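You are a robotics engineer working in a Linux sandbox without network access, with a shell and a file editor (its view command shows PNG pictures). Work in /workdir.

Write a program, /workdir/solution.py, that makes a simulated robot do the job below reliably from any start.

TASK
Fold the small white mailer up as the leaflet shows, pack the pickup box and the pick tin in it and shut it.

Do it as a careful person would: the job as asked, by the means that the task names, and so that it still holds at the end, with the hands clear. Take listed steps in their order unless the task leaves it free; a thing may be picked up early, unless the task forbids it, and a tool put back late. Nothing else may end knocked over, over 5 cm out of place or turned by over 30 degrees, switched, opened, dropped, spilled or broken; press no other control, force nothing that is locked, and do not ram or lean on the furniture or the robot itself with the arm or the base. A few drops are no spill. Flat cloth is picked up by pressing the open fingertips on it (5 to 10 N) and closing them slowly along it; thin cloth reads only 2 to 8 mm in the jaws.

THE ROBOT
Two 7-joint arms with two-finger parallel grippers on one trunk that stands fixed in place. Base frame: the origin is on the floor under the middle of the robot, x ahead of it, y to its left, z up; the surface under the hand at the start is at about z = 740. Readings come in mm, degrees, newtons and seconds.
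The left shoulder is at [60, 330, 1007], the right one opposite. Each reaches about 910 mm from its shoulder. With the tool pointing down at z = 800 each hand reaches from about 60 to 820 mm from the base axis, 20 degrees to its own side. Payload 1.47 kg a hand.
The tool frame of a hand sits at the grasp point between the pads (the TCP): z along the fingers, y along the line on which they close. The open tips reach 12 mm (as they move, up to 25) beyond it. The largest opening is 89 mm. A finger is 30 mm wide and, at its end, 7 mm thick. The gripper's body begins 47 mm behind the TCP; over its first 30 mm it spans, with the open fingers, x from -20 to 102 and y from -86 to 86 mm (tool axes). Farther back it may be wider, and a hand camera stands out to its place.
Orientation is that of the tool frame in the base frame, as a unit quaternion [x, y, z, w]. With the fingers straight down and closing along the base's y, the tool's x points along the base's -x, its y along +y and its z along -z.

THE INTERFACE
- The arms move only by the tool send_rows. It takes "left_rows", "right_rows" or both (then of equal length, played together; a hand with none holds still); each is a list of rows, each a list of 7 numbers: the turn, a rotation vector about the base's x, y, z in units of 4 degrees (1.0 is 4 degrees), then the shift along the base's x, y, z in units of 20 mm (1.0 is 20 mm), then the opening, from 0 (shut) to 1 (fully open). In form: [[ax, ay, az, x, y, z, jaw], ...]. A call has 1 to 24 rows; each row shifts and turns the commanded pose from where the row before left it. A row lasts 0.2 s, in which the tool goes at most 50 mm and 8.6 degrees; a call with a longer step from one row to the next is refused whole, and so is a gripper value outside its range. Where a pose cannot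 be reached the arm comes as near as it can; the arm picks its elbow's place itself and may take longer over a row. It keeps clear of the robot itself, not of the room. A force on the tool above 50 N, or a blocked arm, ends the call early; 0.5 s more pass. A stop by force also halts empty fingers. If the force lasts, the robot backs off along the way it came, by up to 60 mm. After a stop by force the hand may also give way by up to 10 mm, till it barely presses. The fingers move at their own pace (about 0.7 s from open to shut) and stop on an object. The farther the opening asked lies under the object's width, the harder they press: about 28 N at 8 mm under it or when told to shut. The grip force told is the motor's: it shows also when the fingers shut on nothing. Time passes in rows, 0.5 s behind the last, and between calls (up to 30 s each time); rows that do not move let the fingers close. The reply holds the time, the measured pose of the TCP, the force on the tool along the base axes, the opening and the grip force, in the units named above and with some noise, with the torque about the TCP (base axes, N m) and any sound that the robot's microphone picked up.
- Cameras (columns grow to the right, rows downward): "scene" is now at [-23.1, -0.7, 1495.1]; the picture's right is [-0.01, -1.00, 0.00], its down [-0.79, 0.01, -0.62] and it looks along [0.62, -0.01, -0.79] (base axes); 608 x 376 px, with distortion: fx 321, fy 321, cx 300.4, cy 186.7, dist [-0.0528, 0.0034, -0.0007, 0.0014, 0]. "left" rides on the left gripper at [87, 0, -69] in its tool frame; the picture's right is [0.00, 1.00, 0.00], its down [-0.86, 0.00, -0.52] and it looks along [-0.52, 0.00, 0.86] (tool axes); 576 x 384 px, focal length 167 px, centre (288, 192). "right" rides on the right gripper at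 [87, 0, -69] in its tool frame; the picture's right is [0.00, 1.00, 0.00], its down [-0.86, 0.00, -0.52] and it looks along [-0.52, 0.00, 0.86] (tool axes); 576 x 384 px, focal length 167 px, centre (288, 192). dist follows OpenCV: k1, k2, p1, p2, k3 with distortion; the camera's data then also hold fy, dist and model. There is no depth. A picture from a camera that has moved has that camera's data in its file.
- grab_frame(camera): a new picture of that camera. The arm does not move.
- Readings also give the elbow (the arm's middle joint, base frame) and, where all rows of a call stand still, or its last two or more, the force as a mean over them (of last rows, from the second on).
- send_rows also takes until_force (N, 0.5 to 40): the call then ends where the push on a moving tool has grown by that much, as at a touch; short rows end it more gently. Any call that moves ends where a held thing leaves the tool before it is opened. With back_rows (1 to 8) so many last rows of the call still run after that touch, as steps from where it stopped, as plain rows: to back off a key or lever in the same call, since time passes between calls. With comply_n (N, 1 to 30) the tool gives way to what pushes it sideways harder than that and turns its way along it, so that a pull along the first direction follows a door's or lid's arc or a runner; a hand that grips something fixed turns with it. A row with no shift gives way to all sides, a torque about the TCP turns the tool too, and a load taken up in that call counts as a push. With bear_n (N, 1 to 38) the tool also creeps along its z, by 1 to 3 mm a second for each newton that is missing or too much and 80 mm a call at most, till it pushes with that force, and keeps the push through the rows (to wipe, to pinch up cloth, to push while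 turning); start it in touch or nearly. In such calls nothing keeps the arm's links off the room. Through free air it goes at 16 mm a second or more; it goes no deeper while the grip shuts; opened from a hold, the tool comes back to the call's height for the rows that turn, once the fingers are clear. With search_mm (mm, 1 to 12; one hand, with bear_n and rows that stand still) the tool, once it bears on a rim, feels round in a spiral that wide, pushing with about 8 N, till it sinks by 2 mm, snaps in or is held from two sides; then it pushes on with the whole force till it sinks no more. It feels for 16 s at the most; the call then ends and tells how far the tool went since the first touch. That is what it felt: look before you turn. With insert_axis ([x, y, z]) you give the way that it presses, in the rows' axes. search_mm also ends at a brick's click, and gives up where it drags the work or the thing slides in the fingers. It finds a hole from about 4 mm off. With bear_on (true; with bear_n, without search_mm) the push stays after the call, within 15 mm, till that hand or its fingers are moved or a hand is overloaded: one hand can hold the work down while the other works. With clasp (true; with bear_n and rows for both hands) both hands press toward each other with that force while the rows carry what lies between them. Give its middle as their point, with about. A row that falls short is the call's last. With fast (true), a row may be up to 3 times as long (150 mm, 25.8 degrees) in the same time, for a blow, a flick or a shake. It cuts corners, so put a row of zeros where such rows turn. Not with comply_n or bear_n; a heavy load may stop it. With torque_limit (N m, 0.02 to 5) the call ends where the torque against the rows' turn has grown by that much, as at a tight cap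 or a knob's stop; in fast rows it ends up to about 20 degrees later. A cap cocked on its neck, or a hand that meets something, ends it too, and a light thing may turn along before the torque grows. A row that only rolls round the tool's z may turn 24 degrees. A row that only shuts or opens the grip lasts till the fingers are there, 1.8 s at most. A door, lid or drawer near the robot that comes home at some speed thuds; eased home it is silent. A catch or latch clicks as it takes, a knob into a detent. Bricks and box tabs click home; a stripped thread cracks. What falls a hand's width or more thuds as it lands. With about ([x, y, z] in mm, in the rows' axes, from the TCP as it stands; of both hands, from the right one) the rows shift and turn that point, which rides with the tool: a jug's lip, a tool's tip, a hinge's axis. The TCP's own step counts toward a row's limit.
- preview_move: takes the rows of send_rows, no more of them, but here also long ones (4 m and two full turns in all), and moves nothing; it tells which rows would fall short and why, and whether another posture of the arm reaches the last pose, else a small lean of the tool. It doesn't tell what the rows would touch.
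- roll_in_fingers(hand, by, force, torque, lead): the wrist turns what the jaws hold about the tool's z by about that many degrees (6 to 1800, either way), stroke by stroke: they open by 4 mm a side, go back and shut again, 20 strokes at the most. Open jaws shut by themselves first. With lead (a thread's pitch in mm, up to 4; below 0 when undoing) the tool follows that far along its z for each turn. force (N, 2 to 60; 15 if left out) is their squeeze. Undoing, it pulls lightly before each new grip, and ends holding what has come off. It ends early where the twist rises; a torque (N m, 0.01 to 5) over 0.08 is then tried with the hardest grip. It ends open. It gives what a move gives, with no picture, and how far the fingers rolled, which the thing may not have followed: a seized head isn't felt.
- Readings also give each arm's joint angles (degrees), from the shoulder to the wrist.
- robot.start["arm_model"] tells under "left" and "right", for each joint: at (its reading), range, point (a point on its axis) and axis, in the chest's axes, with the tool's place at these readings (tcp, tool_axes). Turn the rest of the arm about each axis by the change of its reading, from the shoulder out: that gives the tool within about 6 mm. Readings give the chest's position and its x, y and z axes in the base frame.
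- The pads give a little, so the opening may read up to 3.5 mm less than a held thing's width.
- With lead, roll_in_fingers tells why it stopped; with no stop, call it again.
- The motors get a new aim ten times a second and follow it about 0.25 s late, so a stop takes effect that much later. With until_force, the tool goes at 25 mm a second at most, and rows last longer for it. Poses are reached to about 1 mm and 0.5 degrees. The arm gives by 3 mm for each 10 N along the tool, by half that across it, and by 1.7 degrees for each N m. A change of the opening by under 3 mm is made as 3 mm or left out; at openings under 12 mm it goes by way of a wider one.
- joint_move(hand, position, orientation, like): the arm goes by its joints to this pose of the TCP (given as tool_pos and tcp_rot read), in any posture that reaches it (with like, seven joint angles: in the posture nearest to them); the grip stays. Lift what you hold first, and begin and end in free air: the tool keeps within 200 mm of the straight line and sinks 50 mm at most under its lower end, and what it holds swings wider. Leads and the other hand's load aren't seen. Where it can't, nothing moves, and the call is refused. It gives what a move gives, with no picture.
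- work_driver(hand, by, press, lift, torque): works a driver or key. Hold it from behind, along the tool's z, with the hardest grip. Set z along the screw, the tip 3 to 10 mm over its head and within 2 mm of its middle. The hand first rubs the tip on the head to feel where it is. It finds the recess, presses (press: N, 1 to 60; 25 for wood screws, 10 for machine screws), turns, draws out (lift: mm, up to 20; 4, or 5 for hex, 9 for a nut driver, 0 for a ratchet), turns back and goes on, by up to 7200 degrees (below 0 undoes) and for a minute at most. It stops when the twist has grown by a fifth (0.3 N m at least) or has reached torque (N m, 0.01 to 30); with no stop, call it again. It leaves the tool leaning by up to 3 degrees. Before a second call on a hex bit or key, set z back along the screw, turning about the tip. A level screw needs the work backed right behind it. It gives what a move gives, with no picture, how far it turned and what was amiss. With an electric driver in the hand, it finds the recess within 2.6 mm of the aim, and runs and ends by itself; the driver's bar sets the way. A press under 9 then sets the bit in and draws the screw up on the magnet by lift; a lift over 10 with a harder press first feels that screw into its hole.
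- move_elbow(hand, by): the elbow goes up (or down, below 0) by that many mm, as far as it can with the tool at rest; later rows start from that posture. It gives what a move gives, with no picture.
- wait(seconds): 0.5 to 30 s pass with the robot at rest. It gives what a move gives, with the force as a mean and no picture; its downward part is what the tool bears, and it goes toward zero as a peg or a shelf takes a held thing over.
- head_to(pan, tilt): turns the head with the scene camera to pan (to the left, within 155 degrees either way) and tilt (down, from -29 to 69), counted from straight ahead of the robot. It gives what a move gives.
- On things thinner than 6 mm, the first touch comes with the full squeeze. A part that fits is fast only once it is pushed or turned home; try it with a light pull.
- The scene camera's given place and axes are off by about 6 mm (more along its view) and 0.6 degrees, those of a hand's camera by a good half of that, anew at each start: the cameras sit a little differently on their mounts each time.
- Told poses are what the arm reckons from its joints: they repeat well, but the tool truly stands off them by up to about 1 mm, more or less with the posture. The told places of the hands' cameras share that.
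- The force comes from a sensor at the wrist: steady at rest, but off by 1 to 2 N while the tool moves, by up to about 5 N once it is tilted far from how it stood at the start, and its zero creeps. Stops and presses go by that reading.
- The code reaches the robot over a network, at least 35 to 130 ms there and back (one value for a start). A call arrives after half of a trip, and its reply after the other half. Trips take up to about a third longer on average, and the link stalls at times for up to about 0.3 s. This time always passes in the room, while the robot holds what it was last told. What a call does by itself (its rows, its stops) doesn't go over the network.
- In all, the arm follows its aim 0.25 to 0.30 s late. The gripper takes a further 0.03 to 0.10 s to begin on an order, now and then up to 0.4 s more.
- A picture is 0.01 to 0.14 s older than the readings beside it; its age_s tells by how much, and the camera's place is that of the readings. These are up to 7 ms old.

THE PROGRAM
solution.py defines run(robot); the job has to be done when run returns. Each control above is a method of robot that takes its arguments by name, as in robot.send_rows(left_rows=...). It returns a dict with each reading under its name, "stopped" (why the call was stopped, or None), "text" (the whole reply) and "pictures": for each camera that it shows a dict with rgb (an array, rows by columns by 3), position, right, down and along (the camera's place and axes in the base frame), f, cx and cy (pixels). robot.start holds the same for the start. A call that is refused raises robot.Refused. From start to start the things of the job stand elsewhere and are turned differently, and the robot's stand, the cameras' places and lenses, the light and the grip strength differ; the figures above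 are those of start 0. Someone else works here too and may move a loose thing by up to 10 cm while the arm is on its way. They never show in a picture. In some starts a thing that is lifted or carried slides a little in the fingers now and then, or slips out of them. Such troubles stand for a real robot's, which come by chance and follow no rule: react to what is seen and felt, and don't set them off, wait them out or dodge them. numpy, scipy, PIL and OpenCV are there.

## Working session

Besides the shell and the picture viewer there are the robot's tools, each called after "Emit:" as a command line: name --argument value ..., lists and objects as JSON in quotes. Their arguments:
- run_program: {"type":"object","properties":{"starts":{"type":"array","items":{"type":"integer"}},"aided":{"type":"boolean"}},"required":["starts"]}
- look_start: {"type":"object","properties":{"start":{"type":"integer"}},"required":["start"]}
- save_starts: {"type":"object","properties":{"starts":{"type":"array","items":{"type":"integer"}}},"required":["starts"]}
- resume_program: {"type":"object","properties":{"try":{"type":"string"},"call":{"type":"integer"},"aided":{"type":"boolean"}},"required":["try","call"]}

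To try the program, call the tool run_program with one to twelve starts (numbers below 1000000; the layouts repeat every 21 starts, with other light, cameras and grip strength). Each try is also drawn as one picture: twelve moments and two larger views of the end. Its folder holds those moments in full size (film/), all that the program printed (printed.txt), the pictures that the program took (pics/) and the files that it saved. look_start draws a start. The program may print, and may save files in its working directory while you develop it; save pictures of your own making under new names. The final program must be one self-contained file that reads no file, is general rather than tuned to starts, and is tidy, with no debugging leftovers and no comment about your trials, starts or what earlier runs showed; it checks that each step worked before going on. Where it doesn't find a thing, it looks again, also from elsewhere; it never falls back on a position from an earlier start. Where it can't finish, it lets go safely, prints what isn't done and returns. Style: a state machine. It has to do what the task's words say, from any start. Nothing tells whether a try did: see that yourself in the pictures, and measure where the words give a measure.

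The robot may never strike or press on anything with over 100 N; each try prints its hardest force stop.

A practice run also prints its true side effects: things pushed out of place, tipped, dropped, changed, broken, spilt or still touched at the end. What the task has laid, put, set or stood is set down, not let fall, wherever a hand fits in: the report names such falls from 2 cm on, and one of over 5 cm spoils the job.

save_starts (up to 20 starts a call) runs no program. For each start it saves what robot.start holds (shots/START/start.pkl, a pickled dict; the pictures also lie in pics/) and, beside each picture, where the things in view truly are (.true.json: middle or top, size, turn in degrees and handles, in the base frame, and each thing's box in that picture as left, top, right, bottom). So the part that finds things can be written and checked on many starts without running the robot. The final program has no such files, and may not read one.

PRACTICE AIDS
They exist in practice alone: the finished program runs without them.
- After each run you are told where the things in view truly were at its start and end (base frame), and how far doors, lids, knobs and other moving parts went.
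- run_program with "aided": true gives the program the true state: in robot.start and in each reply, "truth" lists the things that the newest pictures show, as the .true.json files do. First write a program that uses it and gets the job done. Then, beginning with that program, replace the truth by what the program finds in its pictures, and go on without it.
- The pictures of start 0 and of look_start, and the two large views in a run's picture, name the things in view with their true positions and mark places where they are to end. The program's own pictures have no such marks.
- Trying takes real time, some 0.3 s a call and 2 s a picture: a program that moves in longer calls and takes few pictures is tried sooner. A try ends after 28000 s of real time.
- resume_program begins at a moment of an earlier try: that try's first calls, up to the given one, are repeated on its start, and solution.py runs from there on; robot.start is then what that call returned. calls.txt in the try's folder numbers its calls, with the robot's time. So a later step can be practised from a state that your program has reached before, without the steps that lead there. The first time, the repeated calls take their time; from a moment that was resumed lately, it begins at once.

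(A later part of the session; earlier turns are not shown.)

```bash
cd /workdir && for r in 017 022 025 027 028 030 034 037 038 041 044 045; do echo "=== $r"; ls runs/${r}_start16/*.py 2>/dev/null; cat runs/${r}_start16/printed.txt | cut -c1-190; done
```

```text
=== 017
runs/017_start16/solution.py
   T  M=471,-55,741/-7/0
caged |l -63.9,148.7,0.1 F-6.0,6.2,8.9 |r 73.0,-142.0,0.6 F4.4,-4.3,3.4
moved |l 65.7,224.3,0.1 F-0.6,3.3,4.0 |r -108.4,-43.1,0.5 F0.6,-7.1,7.9 M=455,40,742/-65/0
   T  M=455,40,742/-65/0
ready |l -25.6,-1.2,10.2 F2.0,3.1,20.3 |r 287.8,1.3,0.9 F3.0,-0.1,5.7 M=455,40,741/-65/0
push |r 286.0,1.1,0.7 F9.0,-0.6,5.3 bw=-0.0 l=-0.0 tuck=-0.0
arc3 |r 284.3,0.2,9.0 F8.5,0.1,0.2 bw=1.0 l=1.6 tuck=-0.0
arc10 |r 281.0,0.3,35.3 F10.5,-0.4,1.4 bw=3.6 l=7.0 tuck=1.9
arc20 |r 269.5,0.4,71.6 F10.7,0.7,3.4 bw=5.7 l=15.8 tuck=8.5
arc32 |r 245.0,0.6,110.3 F5.2,-1.2,2.7 bw=5.7 l=32.6 tuck=8.5
arc45 |r 211.2,1.5,147.9 F-0.1,0.0,-0.1 bw=-0.0 l=8.5 tuck=0.1
slide |r 181.7,1.0,148.0 F0.0,0.1,0.2 bw=-0.0 l=8.5 tuck=0.1
f68 |l -28.0,-2.0,10.0 F-2.1,1.6,24.5 |r 125.0,0.3,135.8 F-0.2,-0.1,0.2 bw=-0.0 l=8.5 tuck=0.1 M=453,42,741/-65/0
f82 |l -28.0,-2.0,10.0 F-2.4,1.5,24.8 |r 87.0,1.4,128.3 F-0.3,0.0,0.0 bw=-0.0 l=8.5 tuck=None M=453,42,741/-65/0
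f92 |l -28.0,-2.0,10.0 F-1.9,1.6,24.5 |r 64.7,0.2,83.7 F-0.4,0.6,0.3 bw=-0.0 l=8.5 tuck=None M=453,42,741/-65/0
f100 |l -28.0,-2.0,10.0 F-2.7,1.3,24.8 |r 58.8,0.8,43.4 F0.2,0.1,0.5 bw=-0.0 l=8.5 tuck=None M=453,42,741/-65/0
f125 |l -28.0,-2.0,10.0 F-2.5,1.1,24.6 |r 40.8,1.1,34.7 F-0.4,0.2,0.2 bw=-0.0 l=8.5 tuck=None M=453,42,741/-65/0
f145 |l -28.0,-2.0,10.0 F-2.2,1.2,24.2 |r 26.4,1.2,25.6 F-0.4,0.4,0.2 bw=-0.0 l=8.5 tuck=None M=453,42,741/-65/0
   T  M=453,42,741/-65/0 l=8.5
=== 022
runs/022_start16/solution.py
   T  M=471,-55,741/-7/0
caged |l -64.0,149.1,0.4 F-5.9,6.8,9.1 |r 72.6,-142.1,0.7 F3.9,-4.6,3.4
moved |l 66.8,214.4,-0.1 F-1.8,3.2,5.2 |r -106.7,-53.5,0.4 F0.8,-7.0,7.7 M=455,29,742/-64/0
   T  M=455,29,742/-65/0
push |r 283.4,0.6,0.9 F9.8,0.5,2.7 bw=-0.0 l=0.0 tuck=-0.0
top |r 248.4,-0.2,108.8 F4.7,-1.1,1.9 bw=10.4 l=25.5 tuck=6.6
off |r 298.8,0.1,64.6 F0.1,0.4,0.4 bw=-0.0 l=4.9 tuck=0.4
lid |r 101.7,0.6,137.8 F1.7,0.5,2.5 bw=40.5 l=54.2 tuck=1.5
down |r 213.9,0.7,8.5 F-0.5,0.1,0.4 bw=15.9 l=22.8 tuck=1.4
in |r 136.3,2.0,11.8 F3.3,-0.2,5.3 bw=-0.0 l=65.0 tuck=7.7
f25 |r 129.5,2.7,19.8 F12.7,0.3,4.4 bw=7.4 l=63.6 tuck=-0.9
f60 |r 113.5,3.5,50.2 F17.9,-1.3,10.9 bw=39.9 l=33.9 tuck=-7.3
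f100 |r 60.3,3.4,58.1 F1.9,0.3,8.5 bw=113.8 l=-50.6 tuck=1.2
f140 |l -31.4,-2.5,8.8 F-6.0,0.7,24.3 |r 26.5,4.3,46.4 F2.6,-3.6,17.7 bw=144.0 l=-67.2 tuck=-3.5
f155 |l -31.4,-2.5,8.8 F-5.3,0.8,23.9 |r 18.1,6.3,38.5 F1.5,-3.2,21.1 bw=152.9 l=-69.5 tuck=-3.9
f170 |l -31.4,-2.5,8.8 F-5.3,0.8,23.9 |r 11.7,7.6,29.6 F-0.7,-3.8,25.3 bw=161.6 l=-71.8 tuck=-3.9
f182 |l -31.3,-2.6,8.8 F-10.2,-0.3,21.9 |r 12.8,10.2,25.8 F6.2,-6.6,36.7 bw=161.5 l=-73.3 tuck=4.4
rest |r 106.4,0.1,38.9 F-2.1,3.3,-0.5 bw=79.7 l=-27.8 tuck=15.6 M=452,33,742/-65/0
   T  M=509,-111,917/26/54 bw=74.7 l=-32.9 lbe=-37.5 rbe=-37.3 tuck=4.5
=== 025
runs/025_start16/solution.py
   T  M=455,29,742/-65/0
push |r 274.5,0.3,0.7 F8.3,-0.6,5.2 bw=-0.0 l=0.0 tuck=-0.0
top |r 234.4,-0.7,113.7 F3.8,-0.8,1.7 bw=12.3 l=25.1 tuck=6.4
off |r 289.5,-0.3,68.1 F-0.6,0.5,0.1 bw=-0.0 l=4.9 tuck=0.3
lid |r 176.1,-0.8,116.4 F1.3,-0.6,-0.5 bw=16.4 l=24.1 tuck=4.1
pinch |r 176.2,-0.5,117.6 F2.2,0.6,0.3 bw=24.0 l=27.4 tuck=2.8
3.1
up |l -24.1,-2.9,5.4 F-4.2,-0.9,12.1 |r -13.4,-1.9,168.9 F3.2,-0.9,-2.4 bw=102.7 l=11.6 tuck=-15.0
back |r 137.6,-0.4,162.2 F-2.7,-0.2,-4.4 bw=52.0 l=8.1 tuck=-1.8
down |r 155.0,-0.9,33.5 F0.1,-0.3,0.2 bw=45.5 l=10.6 tuck=-0.8
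f60 |r 84.6,-1.2,39.6 F0.7,0.5,-0.3 bw=67.1 l=11.7 tuck=-0.8
f100 |r 52.7,-1.0,46.7 F2.2,-0.0,0.7 bw=94.0 l=11.0 tuck=-0.8
f140 |l -24.1,-2.7,4.8 F-3.8,-0.2,9.9 |r 24.3,0.2,34.9 F6.7,-1.2,5.3 bw=131.1 l=-6.1 tuck=-0.8
f155 |l -24.8,-2.7,4.4 F-4.7,0.4,8.9 |r 19.4,1.3,30.7 F11.3,-7.8,16.3 bw=138.8 l=-22.5 tuck=-0.8
f170 |l -25.1,-2.5,4.5 F-4.9,0.7,8.9 |r 15.2,1.7,25.7 F12.2,-12.0,30.4 bw=147.0 l=-38.5 tuck=-0.8
f182 |l -25.1,-2.4,4.6 F-4.4,1.7,8.4 |r 10.5,2.0,16.8 F7.8,-12.1,33.5 bw=160.8 l=-60.9 tuck=-0.8
rest |r 128.9,-0.8,40.8 F0.1,0.7,-0.3 bw=79.8 l=-24.7 tuck=-0.8 M=453,34,741/-64/0
   T  M=453,34,742/-64/0 bw=79.8 fw=1.1 l=-24.7 rbe=-36.0 tuck=-0.8
=== 027
runs/027_start16/solution.py
   T  M=453,34,742/-64/0 bw=79.8 fw=1.1 l=-24.7 rbe=-36.0 tuck=-0.8
hold |l -135.0,27.8,49.8 F-0.0,-0.1,0.0 |r 19.9,25.9,3.3 F0.4,0.7,25.9
push |l -114.1,27.5,0.6 F-13.5,0.1,0.5 fw=1.3 rfe=0.2
lift |l -111.2,27.4,16.2 F-13.2,0.3,-0.4 fw=16.9 rfe=0.2
top |l -89.8,27.5,47.4 F-8.7,-1.9,5.8 fw=54.8 rfe=0.2
off |l -133.8,28.4,24.4 F-0.2,-0.4,-0.2 fw=23.6 rfe=0.2
 |l -126.8,-49.6,8.0 F-1.8,-1.0,-0.5 fw=23.6 rfe=0.2 M=454,30,741/-64/0
f40 |l -98.8,-49.9,27.4 F-4.2,-1.2,-1.3 |r 21.9,25.6,3.2 F3.2,-0.0,26.5 fw=36.6 rfe=0.2
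f100 |l -51.9,-49.2,47.3 F-5.3,-0.9,0.8 |r 21.9,25.6,3.2 F3.2,0.2,26.5 fw=93.8 rfe=0.2
f140 |l -22.1,-49.3,32.8 F-5.7,-0.2,1.7 |r 21.9,25.6,3.2 F3.2,0.1,25.8 fw=135.2 rfe=-1.2
f155 |l -15.5,-49.0,26.3 F-11.9,-0.1,15.2 |r 21.9,25.6,3.2 F3.1,0.7,25.7 fw=146.4 rfe=-24.0
f170 |l -10.2,-49.4,16.8 F-11.4,-1.5,19.9 |r 21.9,25.6,3.2 F3.1,1.4,24.8 fw=160.7 rfe=-75.0
   >> stopped in row 1 (left hand): the force on the tool passed its limit at 55 N (the readings are from after the stop); the commanded pose is now the measured one
FORCE |l -9.1,-49.0,18.3 F-5.4,-1.0,8.0 |r 22.6,26.1,3.7 F-0.0,0.2,2.3
=== 028
runs/028_start16/solution.py
   T  M=454,30,741/-64/0 bw=78.8 fw=146.4 l=-27.5 lbe=-31.7 lfe=-24.0 rbe=-31.7 rfe=-24.0
at155 |l -14.9,-49.3,25.4 F-9.2,-0.4,11.3 fw=148.1 rfe=-31.4
 rest |l -82.7,-49.3,43.7 F-1.8,-1.0,-0.8 fw=77.8 rfe=-11.9
at162 |l -14.3,-49.8,21.3 F-12.8,-1.1,16.1 fw=152.7 rfe=-46.6
 rest |l -82.1,-49.2,43.5 F-1.9,-0.9,-0.7 fw=83.2 rfe=-27.8
at162 |l -12.8,-50.0,18.6 F-8.3,-2.6,9.1 fw=157.3 rfe=-64.6
 rest |l -82.0,-49.6,43.4 F-2.0,-0.8,-0.5 fw=86.2 rfe=-30.5
at165 |l -12.3,-49.6,17.1 F-10.6,-2.7,13.0 fw=159.6 rfe=-72.4
 rest |l -81.8,-49.5,43.9 F-1.7,-0.6,-0.5 fw=88.7 rfe=-33.8
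pinched |l -56.8,45.8,19.0 F-0.3,-0.3,0.3 fw=90.1 M=449,35,742/-64/0
2.9
carried |l -55.5,45.2,19.5 F0.4,0.0,0.3 fw=89.7 bw=78.1 l=-27.4 M=479,-14,742/0/0
   T  M=479,-14,742/0/0 bw=78.1 fw=89.7 l=-27.4 lbe=-32.0 lfe=-33.8 rfe=-33.8
=== 030
runs/030_start16/solution.py
 |l -9.6,70.7,120.1 F-0.7,0.3,-0.4 |r 59.1,-201.2,200.7 F0.3,0.2,0.0 M=479,-14,742/0/0
 |l -0.9,31.0,8.0 F1.7,-0.5,11.7 |r 59.2,-201.2,200.8 F0.3,0.2,-0.1 M=479,-14,741/0/0
over |r 35.9,-65.4,20.4 F-0.5,-0.1,-0.3 rbe=157.1 bw=78.3 fw=88.7 l=-27.2
rest |r -0.4,-171.1,101.2 F0.7,-0.2,-0.3 rbe=79.9 bw=78.3 fw=86.0 l=-27.2 M=478,-11,741/-1/0
over |r -37.6,-63.0,19.3 F0.9,-0.6,-0.6 rfe=158.8 bw=78.4 fw=79.3 l=-26.9
rest |r -0.1,-170.5,101.1 F0.5,-0.3,0.2 rfe=80.5 bw=78.4 fw=79.3 l=-26.9 M=482,-7,741/0/0
 |l -0.2,90.0,129.7 F-0.5,0.2,-0.7 |r -2.7,-31.9,7.9 F1.8,1.0,14.2 M=481,-6,741/0/0
over |l 37.7,65.3,19.7 F-1.4,2.1,0.6 lbe=152.8 bw=68.6 fw=79.3 l=-26.8
rest |l -0.6,171.0,99.5 F-1.5,1.2,-0.5 lbe=77.5 bw=68.4 fw=79.3 l=None M=481,-7,741/0/0
over |l -37.0,63.2,18.4 F0.5,0.1,1.0 lfe=158.8 bw=77.5 fw=82.4 l=-26.8
rest |l 0.1,171.2,99.7 F-0.3,0.2,-0.3 lfe=80.9 bw=68.9 fw=81.4 l=None M=481,-7,741/0/0
   T  M=481,-7,741/0/0 bw=68.9 fw=81.4 l=-26.8 lbe=77.5 lfe=80.9 rfe=80.4 rwt=0.6
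push |l 0.7,225.0,0.4 F-2.4,9.3,7.3 low=0.0 lwt=0.0 liw=-0.0
lift |l 0.4,222.8,14.6 F0.6,7.9,0.8 low=2.5 lwt=4.5 liw=4.2
curl |l 0.2,185.3,61.7 F-0.6,1.7,-0.5 low=11.8 lwt=38.6 liw=15.8
55 |l -0.1,155.0,69.4 F-0.4,1.6,-0.5 low=19.7 lwt=58.5 liw=15.6
85 |l -0.0,110.2,86.7 F-1.1,1.7,-0.1 low=48.3 lwt=62.1 liw=14.0 fw=81.4 bw=68.8
45 |l -0.1,72.8,84.9 F-0.6,1.0,0.1 low=71.3 lwt=64.4 liw=13.1 fw=81.1 bw=68.6
flat |l 0.0,44.4,65.8 F-2.4,1.8,5.9 low=91.0 lwt=63.9 liw=30.0 fw=81.1 bw=69.0
135 |l 0.7,39.8,40.8 F-0.1,-2.9,8.4 low=91.1 lwt=43.0 liw=93.4 fw=81.0 bw=68.8
170 |l 1.2,44.5,35.1 F-3.2,-13.4,20.5 low=89.0 lwt=39.1 liw=106.3 fw=81.0 bw=68.8
   >> stopped in row 2 (right hand): the force on the tool passed its limit at 50 N (the readings are from after the stop); the commanded pose is now the measured one
FORCE |l 1.7,47.6,33.4 F-0.6,-0.9,0.7 |r -6.2,-41.1,8.7 F-0.9,-1.2,3.0
=== 034
runs/034_start16/solution.py
push |l 0.8,225.8,0.4 F-0.1,9.5,6.3 low=0.0 lwt=0.0 liw=0.0
lift |l -0.4,222.8,20.9 F0.3,5.3,0.8 low=3.8 lwt=6.2 liw=5.8
45 |l 0.2,78.8,93.6 F-0.6,2.5,1.0 low=93.3 lwt=19.9 liw=12.3 fw=80.9 bw=68.6
70 |l -0.2,78.2,80.7 F0.7,1.6,1.7 low=92.7 lwt=42.9 liw=12.3 fw=80.7 bw=68.6 M=480,-8,741/0/0
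touch |r 3.3,-86.6,44.0 F0.4,-0.9,6.4 fw=None bw=80.7 rfe=80.7 rbe=79.9
drawn |r -2.6,-86.0,47.9 F0.8,-0.2,6.6 fw=92.5 bw=None rfe=80.4 rbe=80.6 M=480,-11,741/0/0
45.5 0.6
flat |l 0.6,66.6,51.3 F-0.9,1.3,3.0 low=90.2 lwt=67.4 liw=26.5 fw=None bw=92.2 lfe=89.7 lbe=89.7
110 |l -0.2,67.9,38.4 F-0.2,0.2,1.5 low=89.9 lwt=69.0 liw=47.1 fw=91.4 bw=91.4 lfe=89.5 lbe=89.5
130 |l -0.1,70.5,29.9 F-0.6,-0.2,1.9 low=89.7 lwt=70.5 liw=62.5 fw=91.4 bw=91.4 lfe=89.5 lbe=89.5
150 |l 0.9,76.7,25.6 F-0.1,2.3,1.5 low=87.9 lwt=77.7 liw=74.4 fw=91.4 bw=91.4 lfe=89.4 lbe=89.4
170 |l 0.9,80.9,23.1 F-0.1,0.1,3.0 low=88.9 lwt=75.3 liw=91.1 fw=None bw=91.4 lfe=89.4 lbe=89.4
176 |l 0.7,82.3,21.9 F-2.3,-0.2,8.5 low=89.2 lwt=74.3 liw=97.2 fw=None bw=91.3 lfe=89.5 lbe=89.5
15.6 8.7
shut |l 0.9,84.4,21.5 F-2.3,1.4,7.5 low=90.0 lwt=68.7 liw=111.4 fw=None bw=91.4 lfe=89.6 lbe=89.6
9.1 23.7
down |l 1.1,84.4,21.4 F-9.1,3.7,27.6 low=90.0 lwt=68.7 liw=111.3 fw=None bw=91.4 lfe=89.6 lbe=89.6
free |l 0.4,80.7,99.8 F0.0,0.0,0.2 low=51.7 lwt=41.5 liw=62.1 fw=92.1 bw=None lfe=88.1 lbe=88.1 M=480,-10,742/0/0
   T  M=480,-10,741/0/0 bw=76.2 fw=89.0 l=-26.7 lbe=77.6 lfe=85.7 liw=62.0 low=51.6 rbe=76.7 rfe=75.5 row=0.7
=== 037
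runs/037_start16/solution.py
eased |l 0.7,81.7,80.4 F-0.1,1.4,1.8 |r -0.4,-82.4,50.4 F0.2,-0.9,4.0 fw=87.5 bw=None M=480,-11,741/0/0
52.5
150 |l -0.0,72.2,16.4 F0.1,-1.7,0.4 low=90.3 lwt=99.0 liw=48.3 fw=87.7 bw=86.5
160 |l 0.5,75.4,7.1 F1.0,-0.4,2.2 low=90.1 lwt=98.7 liw=60.0 fw=87.7 bw=86.6
       29.9 1.2
w66 |l 0.3,76.9,7.2 F0.1,-1.9,3.0 low=89.0 lwt=92.6 liw=69.9 fw=88.0 bw=87.0
       26.5 7.8
w72 |l 0.5,83.5,7.9 F-1.0,1.0,4.1 low=89.9 lwt=71.3 liw=108.9 fw=90.6 bw=89.3
       9.1 6.0
w77 |l 0.1,84.0,6.2 F0.1,0.1,0.2 low=89.6 lwt=79.6 liw=99.6 fw=90.6 bw=89.4
       13.3 0.0
   >> heard: click, click
shut |l -0.1,85.3,6.2 F-0.2,-2.3,0.2 low=89.7 lwt=80.9 liw=99.6 fw=90.6 bw=89.4
       9.1 27.5
ease |l 0.1,84.2,6.4 F-0.2,-0.1,0.2 low=89.6 lwt=81.0 liw=98.3 fw=90.6 bw=89.4
       14.3 0.1
open |l 0.2,76.5,7.8 F-0.1,0.0,0.4 low=89.6 lwt=81.0 liw=98.3 fw=90.6 bw=89.4
       40.3 0.0
free |l 0.4,73.5,99.2 F0.1,-0.3,-0.1 low=89.6 lwt=81.0 liw=98.3 fw=90.6 bw=None M=480,-11,742/0/0
   T  M=480,-11,741/0/0 bw=89.4 fw=90.6 l=-27.1 lbe=89.5 lfe=89.5 liw=98.3 low=89.6 lwt=81.0 rbe=74.4 rfe=74.7
=== 038
runs/038_start16/solution.py
seat |l -0.6,88.2,62.0 F3.1,-0.9,19.6 |r -0.7,-120.6,120.7 F0.4,0.1,-0.1 lwt=86.4 liw=92.9 low=89.5 M=480,-11,744/0/2
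push |r -0.3,-226.0,0.6 F-0.5,-8.5,3.7 row=0.6 rwt=0.4 riw=-0.0
lift |r -1.3,-221.4,21.9 F1.0,-2.8,0.2 row=7.2 rwt=5.5 riw=5.0
45 |r -0.0,-78.9,95.2 F0.3,-3.3,1.0 row=90.4 rwt=27.3 riw=11.1 fw=None bw=None
70 |r -0.8,-78.7,81.6 F0.7,-1.8,1.1 row=90.4 rwt=47.3 riw=11.6 fw=None bw=None M=479,-9,742/0/0
160 |r -0.8,-74.1,9.8 F0.3,2.9,4.4 row=89.9 rwt=98.7 riw=60.4 fw=None bw=87.8
       30.4 1.5
77 |r -0.3,-80.4,11.4 F1.0,5.3,4.6 row=89.4 rwt=72.3 riw=101.0 fw=None bw=87.8
       16.4 10.3
shut |r -0.2,-83.2,10.7 F1.1,5.1,5.0 row=89.9 rwt=72.6 riw=107.6 fw=None bw=87.4
       9.9 27.3
free |r -0.9,-81.3,91.5 F0.9,-0.3,-0.1 row=89.6 rwt=78.3 riw=100.9 fw=None bw=None M=479,-9,742/0/0
   >> heard: click, click
seat |l -2.1,88.0,61.6 F0.9,-1.1,19.8 |r -3.2,-87.8,62.0 F4.8,2.7,16.2 rwt=80.9 riw=98.3 row=89.5 M=479,-9,741/0/0
   T  M=476,-9,741/0/0 lbe=89.5 lfe=89.5 liw=87.0 low=89.5 lwt=92.3 rbe=89.5 rfe=89.5 riw=98.3 row=89.6 rwt=80.9
=== 041
runs/041_start16/solution.py
gripped |l 62.4,286.7,6.3 F0.3,0.1,-0.6 |r 55.9,-295.5,4.5 F0.4,-0.5,-0.6
49.7 42.1
tin |r 4.3,12.9,7.8 F0.3,-0.2,-0.3
pushed |r 4.3,-231.1,130.1 F0.8,-0.6,-0.3
box |l 3.2,-15.9,8.9 F0.1,0.0,-0.9
   T  M=476,-9,741/0/0 bw=89.0 fw=89.1 l=-26.8 liw=87.0 low=89.5 lwt=92.3 riw=98.3 row=89.6 rwt=80.9 tuck=-0.7
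[(array([ 5., 48., 11.]), 56.0, 0), (array([  4., -16.,  12.]), -180.0, 0)]
sides |l 77.1,170.0,110.7 F-2.1,1.7,-0.1 |r 80.8,-171.0,114.7 F0.3,-0.2,-0.3
92 |l 55.6,64.6,120.0 F-2.7,2.0,-0.5 l=-3.1 M=476,-6,742/0/0
145 |r 50.5,-44.4,115.7 F0.0,-1.8,0.1 rlw=147.0 l=-3.3 M=476,-6,742/0/0
squeezed |r 53.8,-44.3,115.7 F0.8,0.2,0.2 rlw=172.0 l=-3.4 M=476,-7,742/0/0
8.1 27.9
145 |l 49.1,44.2,115.7 F-2.8,2.7,-0.5 llw=147.6 l=-4.1 M=476,-7,742/0/0
squeezed |l 49.1,44.7,115.9 F-3.7,1.4,-0.2 llw=155.1 l=-4.1 M=476,-6,742/-1/0
22.4 1.0
let go |l 52.1,147.5,114.6 F-2.0,1.6,-0.6 llw=81.2 l=-3.5 M=479,-3,741/-3/0
95 |l 48.2,-14.7,167.4 F1.2,-1.9,5.1 tuck=50.0 l=-2.2 M=477,-3,741/-2/0
V |l 47.1,-13.7,158.5 F4.3,-1.7,7.2 tuck=41.1 l=-2.3 M=477,-3,741/-2/0
let go |r 53.2,-147.8,114.4 F1.0,-0.5,0.0 rlw=103.4 l=3.7 M=449,-5,742/-5/0
backstop |r 71.6,3.6,34.3 F0.7,-0.4,-0.5 M=449,-4,742/-5/0
psi50 |l -12.9,-18.5,136.7 F-1.0,-5.3,16.9 |r 71.5,3.4,34.3 F0.3,-0.4,0.0 tuck=63.3 l=28.1 llw=81.1 rlw=103.3 M=444,-7,741/-3/0
psi32 |l -24.4,-15.4,111.7 F3.6,0.5,19.8 |r 71.4,3.5,34.3 F0.3,-0.3,0.0 tuck=109.5 l=27.9 llw=80.4 rlw=103.3 M=437,-3,742/-2/0
   >> stopped in row 2 (left hand): the force on the tool passed its limit at 50 N (the readings are from after the stop); the commanded pose is now the measured one
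FORCE |l -21.7,-15.2,113.8 F-2.9,2.6,3.1 |r 71.8,3.4,34.2 F1.0,-0.5,-0.4
=== 044
runs/044_start16/solution.py
   T  M=476,-7,742/0/0 bw=90.9 fw=89.4 l=-4.1 liw=87.1 llw=147.6 low=89.5 lwt=92.2 riw=98.2 rlw=172.0 row=89.6 rwt=81.0 tuck=-0.6
sq |l 49.5,44.6,115.9 F-1.3,-0.2,-0.2 llw=160.4
16.1
let go |l 52.5,148.1,114.7 F-2.3,1.6,0.0 llw=85.2 l=-4.1 M=476,-7,742/-1/0
102 |l 2.8,-0.0,156.5 F1.1,0.8,4.2 tuck=99.1 l=-3.3 M=474,-7,741/0/0
rest |l 25.6,0.4,206.2 F0.2,-0.2,0.5 tuck=48.6 l=-3.8 M=476,-7,742/0/0
V |l 41.4,0.2,149.5 F1.9,0.0,4.4 tuck=103.6 l=-3.3 M=476,-7,741/0/0
let go |r 53.2,-147.4,114.5 F1.1,-0.4,-0.3 rlw=103.5 l=-2.8 M=476,-7,741/0/0
backstop |r 71.0,3.7,34.0 F0.5,-0.4,-0.1 M=476,-7,741/0/0
psi65 |l 2.8,0.6,132.6 F0.3,-0.6,1.6 |r 71.1,3.6,34.1 F0.7,-0.4,-0.1 tuck=109.4 l=23.3 llw=85.2 rlw=103.4 M=475,-7,741/0/0
psi50 |l -13.4,0.6,117.3 F-1.2,1.0,2.9 |r 71.1,3.7,34.2 F0.8,-0.1,-0.1 tuck=110.6 l=37.7 llw=86.9 rlw=103.4 M=476,-7,741/0/0
psi40 |l -21.5,0.4,104.6 F-1.3,0.2,1.8 |r 71.2,3.6,34.2 F0.5,0.0,-0.1 tuck=109.6 l=48.3 llw=87.9 rlw=103.3 M=478,-7,741/0/0
psi32 |l -27.0,0.1,93.4 F-1.0,0.6,1.7 |r 71.3,3.5,34.3 F1.0,-0.3,0.1 tuck=108.5 l=56.6 llw=88.1 rlw=103.3 M=478,-7,741/0/0
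psi22 |l -32.1,-0.1,79.2 F-1.8,1.3,2.1 |r 71.4,3.5,34.3 F1.6,-0.4,0.3 tuck=107.6 l=66.3 llw=88.4 rlw=103.3 M=478,-7,741/0/0
10 |l -59.6,-1.9,71.9 F-9.4,-0.6,4.6 |r 77.1,1.5,34.6 F9.6,0.4,-0.2 tuck=0.2 l=86.2 llw=88.8 rlw=103.3 M=480,-10,747/0/5
down |l -61.3,-2.2,57.7 F-11.5,1.8,8.8 |r 78.0,0.7,35.1 F10.7,-0.2,0.0 tuck=-10.7 l=90.3 llw=88.9 rlw=103.3 M=484,-11,741/0/0
off |l -40.5,-1.8,109.4 F-6.2,-0.4,5.3 |r 76.3,0.4,33.7 F8.3,-0.9,-3.2 tuck=33.6 l=66.4 llw=88.3 rlw=103.3 M=476,-11,752/0/12
   >> stopped in row 3 (left hand): the held thing left the tool; the commanded pose is now the measured one
   T  M=476,-9,741/0/0 bw=89.3 fw=89.7 l=43.4 liw=87.1 llw=87.4 low=89.5 lwt=92.2 riw=98.1 rlw=103.2 row=89.6 rwt=81.1 tuck=22.5
   T  M=476,-9,741/0/0 bw=89.3 fw=89.7 l=43.4 liw=87.1 llw=87.4 low=89.5 lwt=92.2 riw=98.1 rlw=103.2 row=89.6 rwt=81.1 tuck=22.5
=== 045
runs/045_start16/solution.py
   T  M=476,-7,741/0/0 bw=90.7 fw=89.4 l=-2.8 liw=87.1 llw=85.2 low=89.5 lwt=92.2 riw=98.2 rlw=103.5 row=89.6 rwt=81.0 tuck=104.5
   >> stopped in row 4 (left hand): the held thing left the tool; the commanded pose is now the measured one
21 |l -30.2,-0.1,77.4 F-2.6,1.6,1.7 |r 71.8,3.5,34.3 F1.7,-0.3,-0.1 tuck=112.0 l=67.2 llw=88.4 rlw=103.3 M=479,-7,741/0/0
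10 |l -38.9,-0.3,71.8 F0.3,0.9,2.2 |r 71.5,3.7,34.0 F0.9,-0.6,-0.5 tuck=99.4 l=78.2 llw=88.7 rlw=103.3 M=477,-7,741/0/0
0 |l -41.1,-0.6,66.1 F-0.1,0.2,3.0 |r 71.4,3.7,34.1 F0.5,-0.5,-0.1 tuck=90.4 l=89.2 llw=88.9 rlw=103.2 M=477,-7,741/0/0
down |l -39.4,-0.7,62.4 F1.6,0.4,5.5 |r 71.4,3.7,34.1 F0.6,-0.3,-0.2 tuck=88.2 l=91.4 llw=89.0 rlw=103.2 M=477,-7,741/0/0
off |l -21.8,-0.1,114.8 F0.2,-0.4,0.1 |r 71.5,3.7,34.1 F0.8,-0.4,-0.3 tuck=88.2 l=91.3 llw=89.0 rlw=103.2 M=477,-7,741/0/0
   T  M=477,-7,741/0/0 bw=91.2 fw=89.2 l=91.3 liw=87.1 llw=89.0 low=89.5 lwt=92.2 riw=98.2 rlw=103.2 row=89.6 rwt=81.0 tuck=88.2
   T  M=477,-7,741/0/0 bw=91.2 fw=89.2 l=91.3 liw=87.1 llw=89.0 low=89.5 lwt=92.2 riw=98.2 rlw=103.2 row=89.6 rwt=81.0 tuck=88.2
```

```bash
cd /workdir && for r in 025 027 028 030 034 037 038 041 044; do echo "=== $r"; awk '/^def run\(/{p=1} p' runs/${r}_start16/solution.py | cut -c1-260; done
```

```text
=== 025
def run(robot):
    b=Bot(robot); look(b); frame_true(b)
    back_wall(b)
    b.path([{'left':((-30,0,30),)},{'left':((-135,-45,50),lean(Y)),'right':((200,0,120),)},{'right':((200,0,270),lean(Y))}])
    look(b)
=== 027
def run(robot):
    b=Bot(robot); b.truth(b.last); b.frame((453,34,740),-64)
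    front_wall(b)
    carry(b,480,-10,0)
    look(b)
=== 028
def run(robot):
    b=Bot(robot); b.truth(b.last); b.frame((453,34,740),-64); h='left'; K=('fw','rfe')
    O=A(-54,-50,1.5)
    W=lambda t,l,r=52:{h:lead(O+r*slope(t,-1)+1.5*outward(t,-1),-1,l),'mm':15}
    for top in (155,162,162,165):
        b.path([W(100,42),W(140,33),W(150,30),W(top,26)|{'mm':5}] if top>155 else [W(top,28)]); b.log(f'at{top}',[h],K)
        b.path([W(140,33),W(100,42),W(65,42)]); b.log(' rest',[h],K)
    b.path([{h:lead((-100,-50,45),-1,42)}])
    carry(b,480,-10,0)
    look(b)
=== 030
def run(robot):
    b=Bot(robot); frame_true(b)
    b.path([{'left':(None,None,.3),'n':3},{'left':((-55,45,100),)},{'right':((60,-200,200),lean(-Y)),'left':((-10,70,120),lean(Y,Y,20),0)}]); b.log('',k=('M',))
    steady(b,1,15); b.log('',k=('M',)); frame_true(b); ears(b,-1); lift(b,1)
    steady(b,-1,15); b.log('',k=('M',)); frame_true(b); ears(b,1); look(b)
    side(b,1); look(b)
=== 034
def run(robot):
    b=Bot(robot); frame_true(b)
    press(b,'right',(0,0,24))
    raise_side(b,1); b.snap('left',None)
    brace(b,-1); frame_true(b)
    roll(b,1)
    b.path([{'right':((0,-86,75),)},{'right':((0,-120,120),None,0)}]); look(b)
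=== 037
def run(robot):
    b=Bot(robot); frame_true(b); b.j['right']=44/89; b.j['left']=50/89
    b.path([{'right':(None,None,51/89),'n':2}]); b.log('eased',k=('fw','bw','M')); print(b.last['right_width'])
    roll(b,1)
    b.path([{'right':((0,-86,75),)},{'right':((0,-120,120),None,0)}]); look(b)
=== 038
def run(robot):
    b=Bot(robot); frame_true(b)
    b.path([{'left':((0,85,90),lean(-X),0)}])
    hold(b,'left',0,85,lean(-X),25,z=62); b.log('seat',k=('lwt','liw','low','M'))
    raise_side(b,-1); roll(b,-1)
    b.path([{'right':((0,-85,90),lean(-X),0)}])
    hold(b,'right',0,-85,lean(-X),25,z=62); b.log('seat',k=('rwt','riw','row','M'))
    b.path([{h:((0,s*85,100),) for h,s in zip(H,(1,-1))},{h:((0,s*200,200),lean(s*Y),1) for h,s in zip(H,(1,-1))}]); look(b)
=== 041
def run(robot):
    b=Bot(robot); frame_true(b)
    pack(b); frame_true(b)
    psi=117; h='left'
    b.path([{h:sidehand(psi,1,170,20,36),'right':sidehand(92,-1,170,-14,20)}]); b.log('sides')
    b.path([{h:sidehand(psi,1,64,20,36,r=60)},{h:sidehand(psi,1,64,1.5,3,r=60)[:2]+(0,),'n':3}]+[{h:sidehand(p,1,64,1.5,3,r=60)[:2]} for p in (110,101,92)]); b.log('92',[h],('l','M'))
    psi=92
    wing(b,-1,psi)
    b.path([{h:sidehand(psi,1,64,20,40,r=60)},{h:sidehand(psi,1,150,20,40)}])
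    wing(b,1,psi,False)
    unwing(b,1,psi)
    flap(b,1,psi)
    unwing(b,-1,psi)
    backstop(b,-1)
    shut(b,1)
    b.path([{'left':(b.cmd('left')[0]+A(0,150,80),),'right':(b.cmd('right')[0]+A(20,-150,80),)}]); look(b); b.snap('left',None); b.last=robot.wait(seconds=5); look(b)
=== 044
def run(robot):
    b=Bot(robot); b.frame((476,-7,740),0); b.j['right']=0; b.truth(b.last)
    psi=92; h='left'
    b.path([{h:sidehand(psi,1,44,17,22)},{h:sidehand(psi,1,44,14,15.5),'n':3}]); b.log('sq',[h],('llw',)); print(b.last['left_width'])
    unwing(b,1,psi)
    flap(b,1,psi)
    unwing(b,-1,psi)
    backstop(b,-1)
    shut(b,1)
    b.path([{'left':(b.cmd('left')[0]+A(0,0,80),)},{'left':(b.cmd('left')[0]+A(0,150,80),),'right':(b.cmd('right')[0]+A(20,-150,80),)}]); look(b); b.snap('left',None); b.last=robot.wait(seconds=5); look(b)
```

View /workdir/runs/045_start16/film.png

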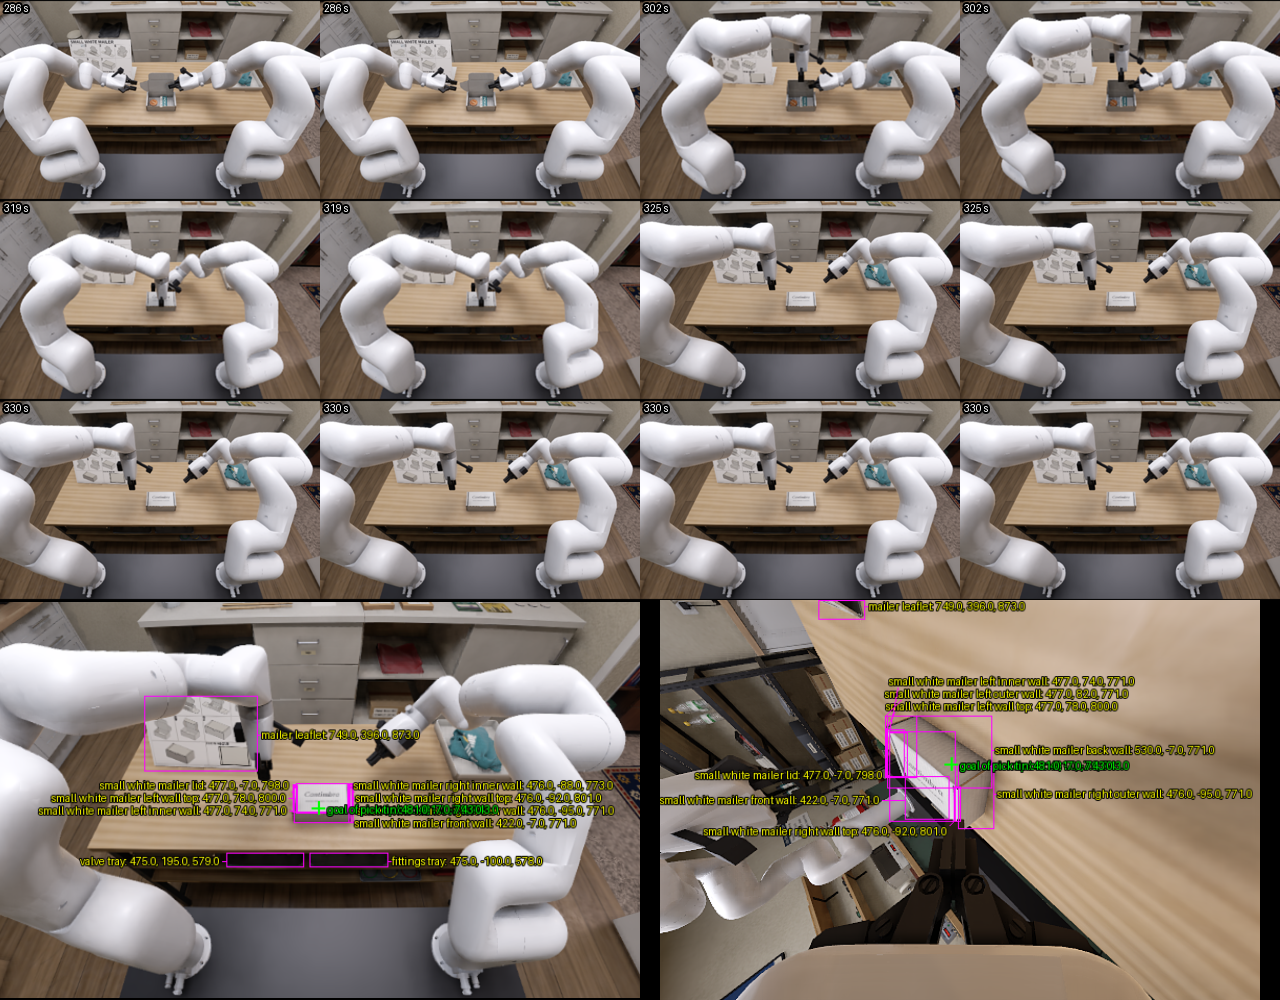

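```bash
cd /workdir && python3 top.py && python3 - <<'E'
import json,glob
for s in range(21):
    T={}
    for f in glob.glob(f'shots/{s}/pics/*.true.json'):
        for t in json.load(open(f))['things']: T[t['name']]=t
    o=[s]
    for n in ('small white mailer','pickup box','pick tin','mailer leaflet'):
        t=T.get(n); o.append((t['centre'],t.get('yaw'),t.get('size') if n=='mailer leaflet' else '') if t else None)
    print(*o,[n for n in T if 'mailer' not in n and n not in('pickup box','pick tin') and T[n].get('centre',[0,0,0])[2]>735])
E
ls runs/030_start16/pics runs/038_start16/pics runs/041_start16/pics
```

```text
0 ([568.0, -66.0, 741.0], -94.0, '') ([579.0, 262.0, 749.0], -73.0, '') ([594.0, -343.0, 748.0], -3.0, '') None []
1 ([601.0, -127.0, 741.0], -80.0, '') ([706.0, 223.0, 749.0], -77.0, '') ([650.0, -378.0, 748.0], 11.0, '') None []
2 ([598.0, 25.0, 741.0], -113.0, '') ([598.0, 282.0, 749.0], -78.0, '') ([583.0, -277.0, 748.0], 15.0, '') None []
3 ([604.0, -25.0, 741.0], -84.0, '') ([601.0, 291.0, 749.0], -113.0, '') ([610.0, -289.0, 748.0], 17.0, '') None []
4 ([460.0, -77.0, 741.0], -69.0, '') ([501.0, 240.0, 749.0], -112.0, '') ([542.0, -350.0, 748.0], 16.0, '') None []
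5 ([603.0, -8.0, 741.0], -69.0, '') ([653.0, 334.0, 749.0], -101.0, '') ([602.0, -258.0, 748.0], -9.0, '') None []
6 ([613.0, -157.0, 741.0], -42.0, '') ([624.0, 210.0, 749.0], -84.0, '') ([610.0, -398.0, 748.0], 17.0, '') None []
7 ([574.0, -57.0, 741.0], -95.0, '') ([635.0, 258.0, 749.0], -74.0, '') ([640.0, -342.0, 748.0], 30.0, '') None []
8 ([488.0, -56.0, 741.0], -110.0, '') ([550.0, 235.0, 749.0], -75.0, '') ([503.0, -335.0, 748.0], 15.0, '') None []
9 ([599.0, -135.0, 741.0], -90.0, '') ([603.0, 231.0, 749.0], -111.0, '') ([622.0, -406.0, 748.0], 3.0, '') None []
10 ([592.0, -48.0, 741.0], -119.0, '') ([627.0, 282.0, 749.0], -71.0, '') ([619.0, -276.0, 748.0], 34.0, '') None []
11 ([477.0, 61.0, 741.0], -75.0, '') ([517.0, 435.0, 749.0], -95.0, '') ([517.0, -207.0, 748.0], 10.0, '') None []
12 ([585.0, -64.0, 741.0], -113.0, '') ([581.0, 257.0, 749.0], -89.0, '') ([560.0, -340.0, 748.0], 17.0, '') None []
13 ([545.0, 4.0, 741.0], -95.0, '') ([581.0, 384.0, 749.0], -105.0, '') ([580.0, -260.0, 748.0], 0.0, '') ([791.0, 475.0, 873.0], -88.0, [420.0, 193.0, 265.0]) []
14 ([568.0, 80.0, 741.0], 147.0, '') ([577.0, 349.0, 749.0], -105.0, '') ([569.0, -256.0, 748.0], 1.0, '') None []
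15 ([492.0, -144.0, 741.0], -53.0, '') ([542.0, 209.0, 749.0], -119.0, '') ([509.0, -405.0, 748.0], 17.0, '') None []
16 ([471.0, -55.0, 741.0], -97.0, '') ([539.0, 278.0, 749.0], -98.0, '') ([532.0, -305.0, 748.0], 9.0, '') None []
17 ([554.0, -9.0, 741.0], -107.0, '') ([599.0, 374.0, 749.0], -75.0, '') ([591.0, -258.0, 748.0], 11.0, '') None []
18 ([511.0, -25.0, 741.0], -99.0, '') ([515.0, 314.0, 749.0], -84.0, '') ([503.0, -298.0, 748.0], -18.0, '') None []
19 ([569.0, -111.0, 741.0], -82.0, '') ([610.0, 199.0, 749.0], -77.0, '') ([636.0, -392.0, 748.0], 12.0, '') None []
20 ([563.0, 43.0, 741.0], -90.0, '') ([575.0, 418.0, 749.0], -91.0, '') ([580.0, -210.0, 748.0], 0.0, '') None []
runs/030_start16/pics:
084_scene.json
084_scene.png
106_scene.json
106_scene.png
115_left.json
115_left.png

runs/038_start16/pics:
138_scene.json
138_scene.png
162_scene.json
162_scene.png

runs/041_start16/pics:
165_scene.json
165_scene.png
174_left.json
174_left.png
176_scene.json
176_scene.png
```

View /workdir/v/a.png

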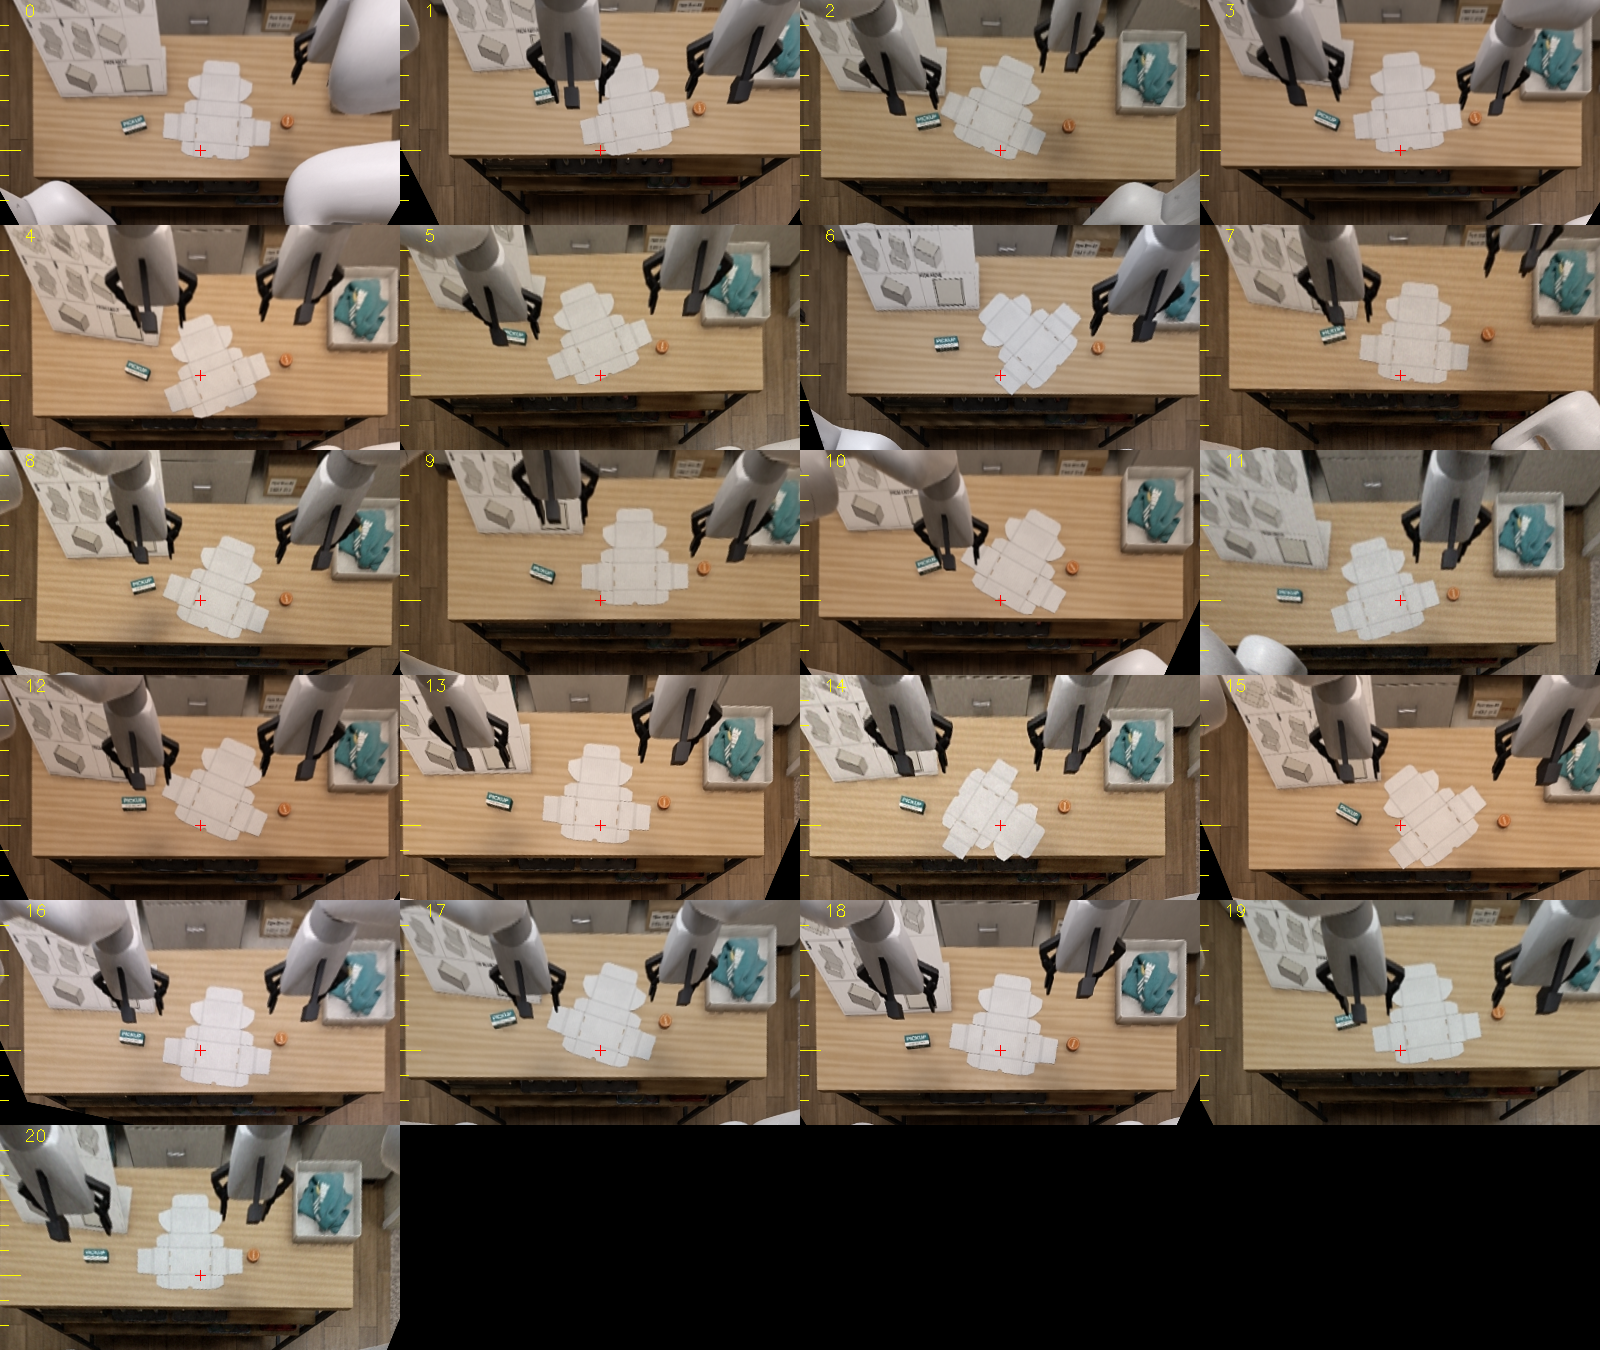

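```bash
cd /workdir && ls runs/02[3-9]*/pics/*t.png runs/03*/pics/*t.png runs/04*/pics/*t.png | tr '\n' ' '; python3 - <<'E'
import cv2,numpy as np,glob
fs=['runs/030_start16/pics/115_left.png','runs/041_start16/pics/174_left.png']+glob.glob('runs/037_start16/pics/*left.png')[-1:]+['runs/041_start16/pics/176_scene.png']+sorted(glob.glob('runs/022_start16/pics/*scene.png'))[1:2]+sorted(glob.glob('runs/028_start16/pics/*scene.png'))[-1:]
ims=[cv2.resize(cv2.imread(f),(576,384)) for f in fs]
cv2.imwrite('v/a.png',np.vstack([np.hstack(ims[i:i+3]) for i in (0,3)]))
E
```

```text
runs/023_start16/pics/000_left.png runs/023_start16/pics/000_right.png runs/024_start16/pics/000_left.png runs/024_start16/pics/000_right.png runs/030_start16/pics/115_left.png runs/032_start16/pics/117_left.png runs/033_start16/pics/120_left.png runs/033_start16/pics/137_left.png runs/034_start16/pics/118_left.png runs/034_start16/pics/132_left.png runs/035_start16/pics/136_left.png runs/036_start16/pics/133_left.png runs/037_start16/pics/134_left.png runs/039_start16/pics/171_left.png runs/039_start16/pics/189_left.png runs/040_start16/pics/174_left.png runs/040_start16/pics/192_left.png runs/041_start16/pics/174_left.png runs/042_start16/pics/195_left.png runs/043_start16/pics/205_left.png runs/044_start16/pics/206_left.png runs/045_start16/pics/205_left.png 
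```

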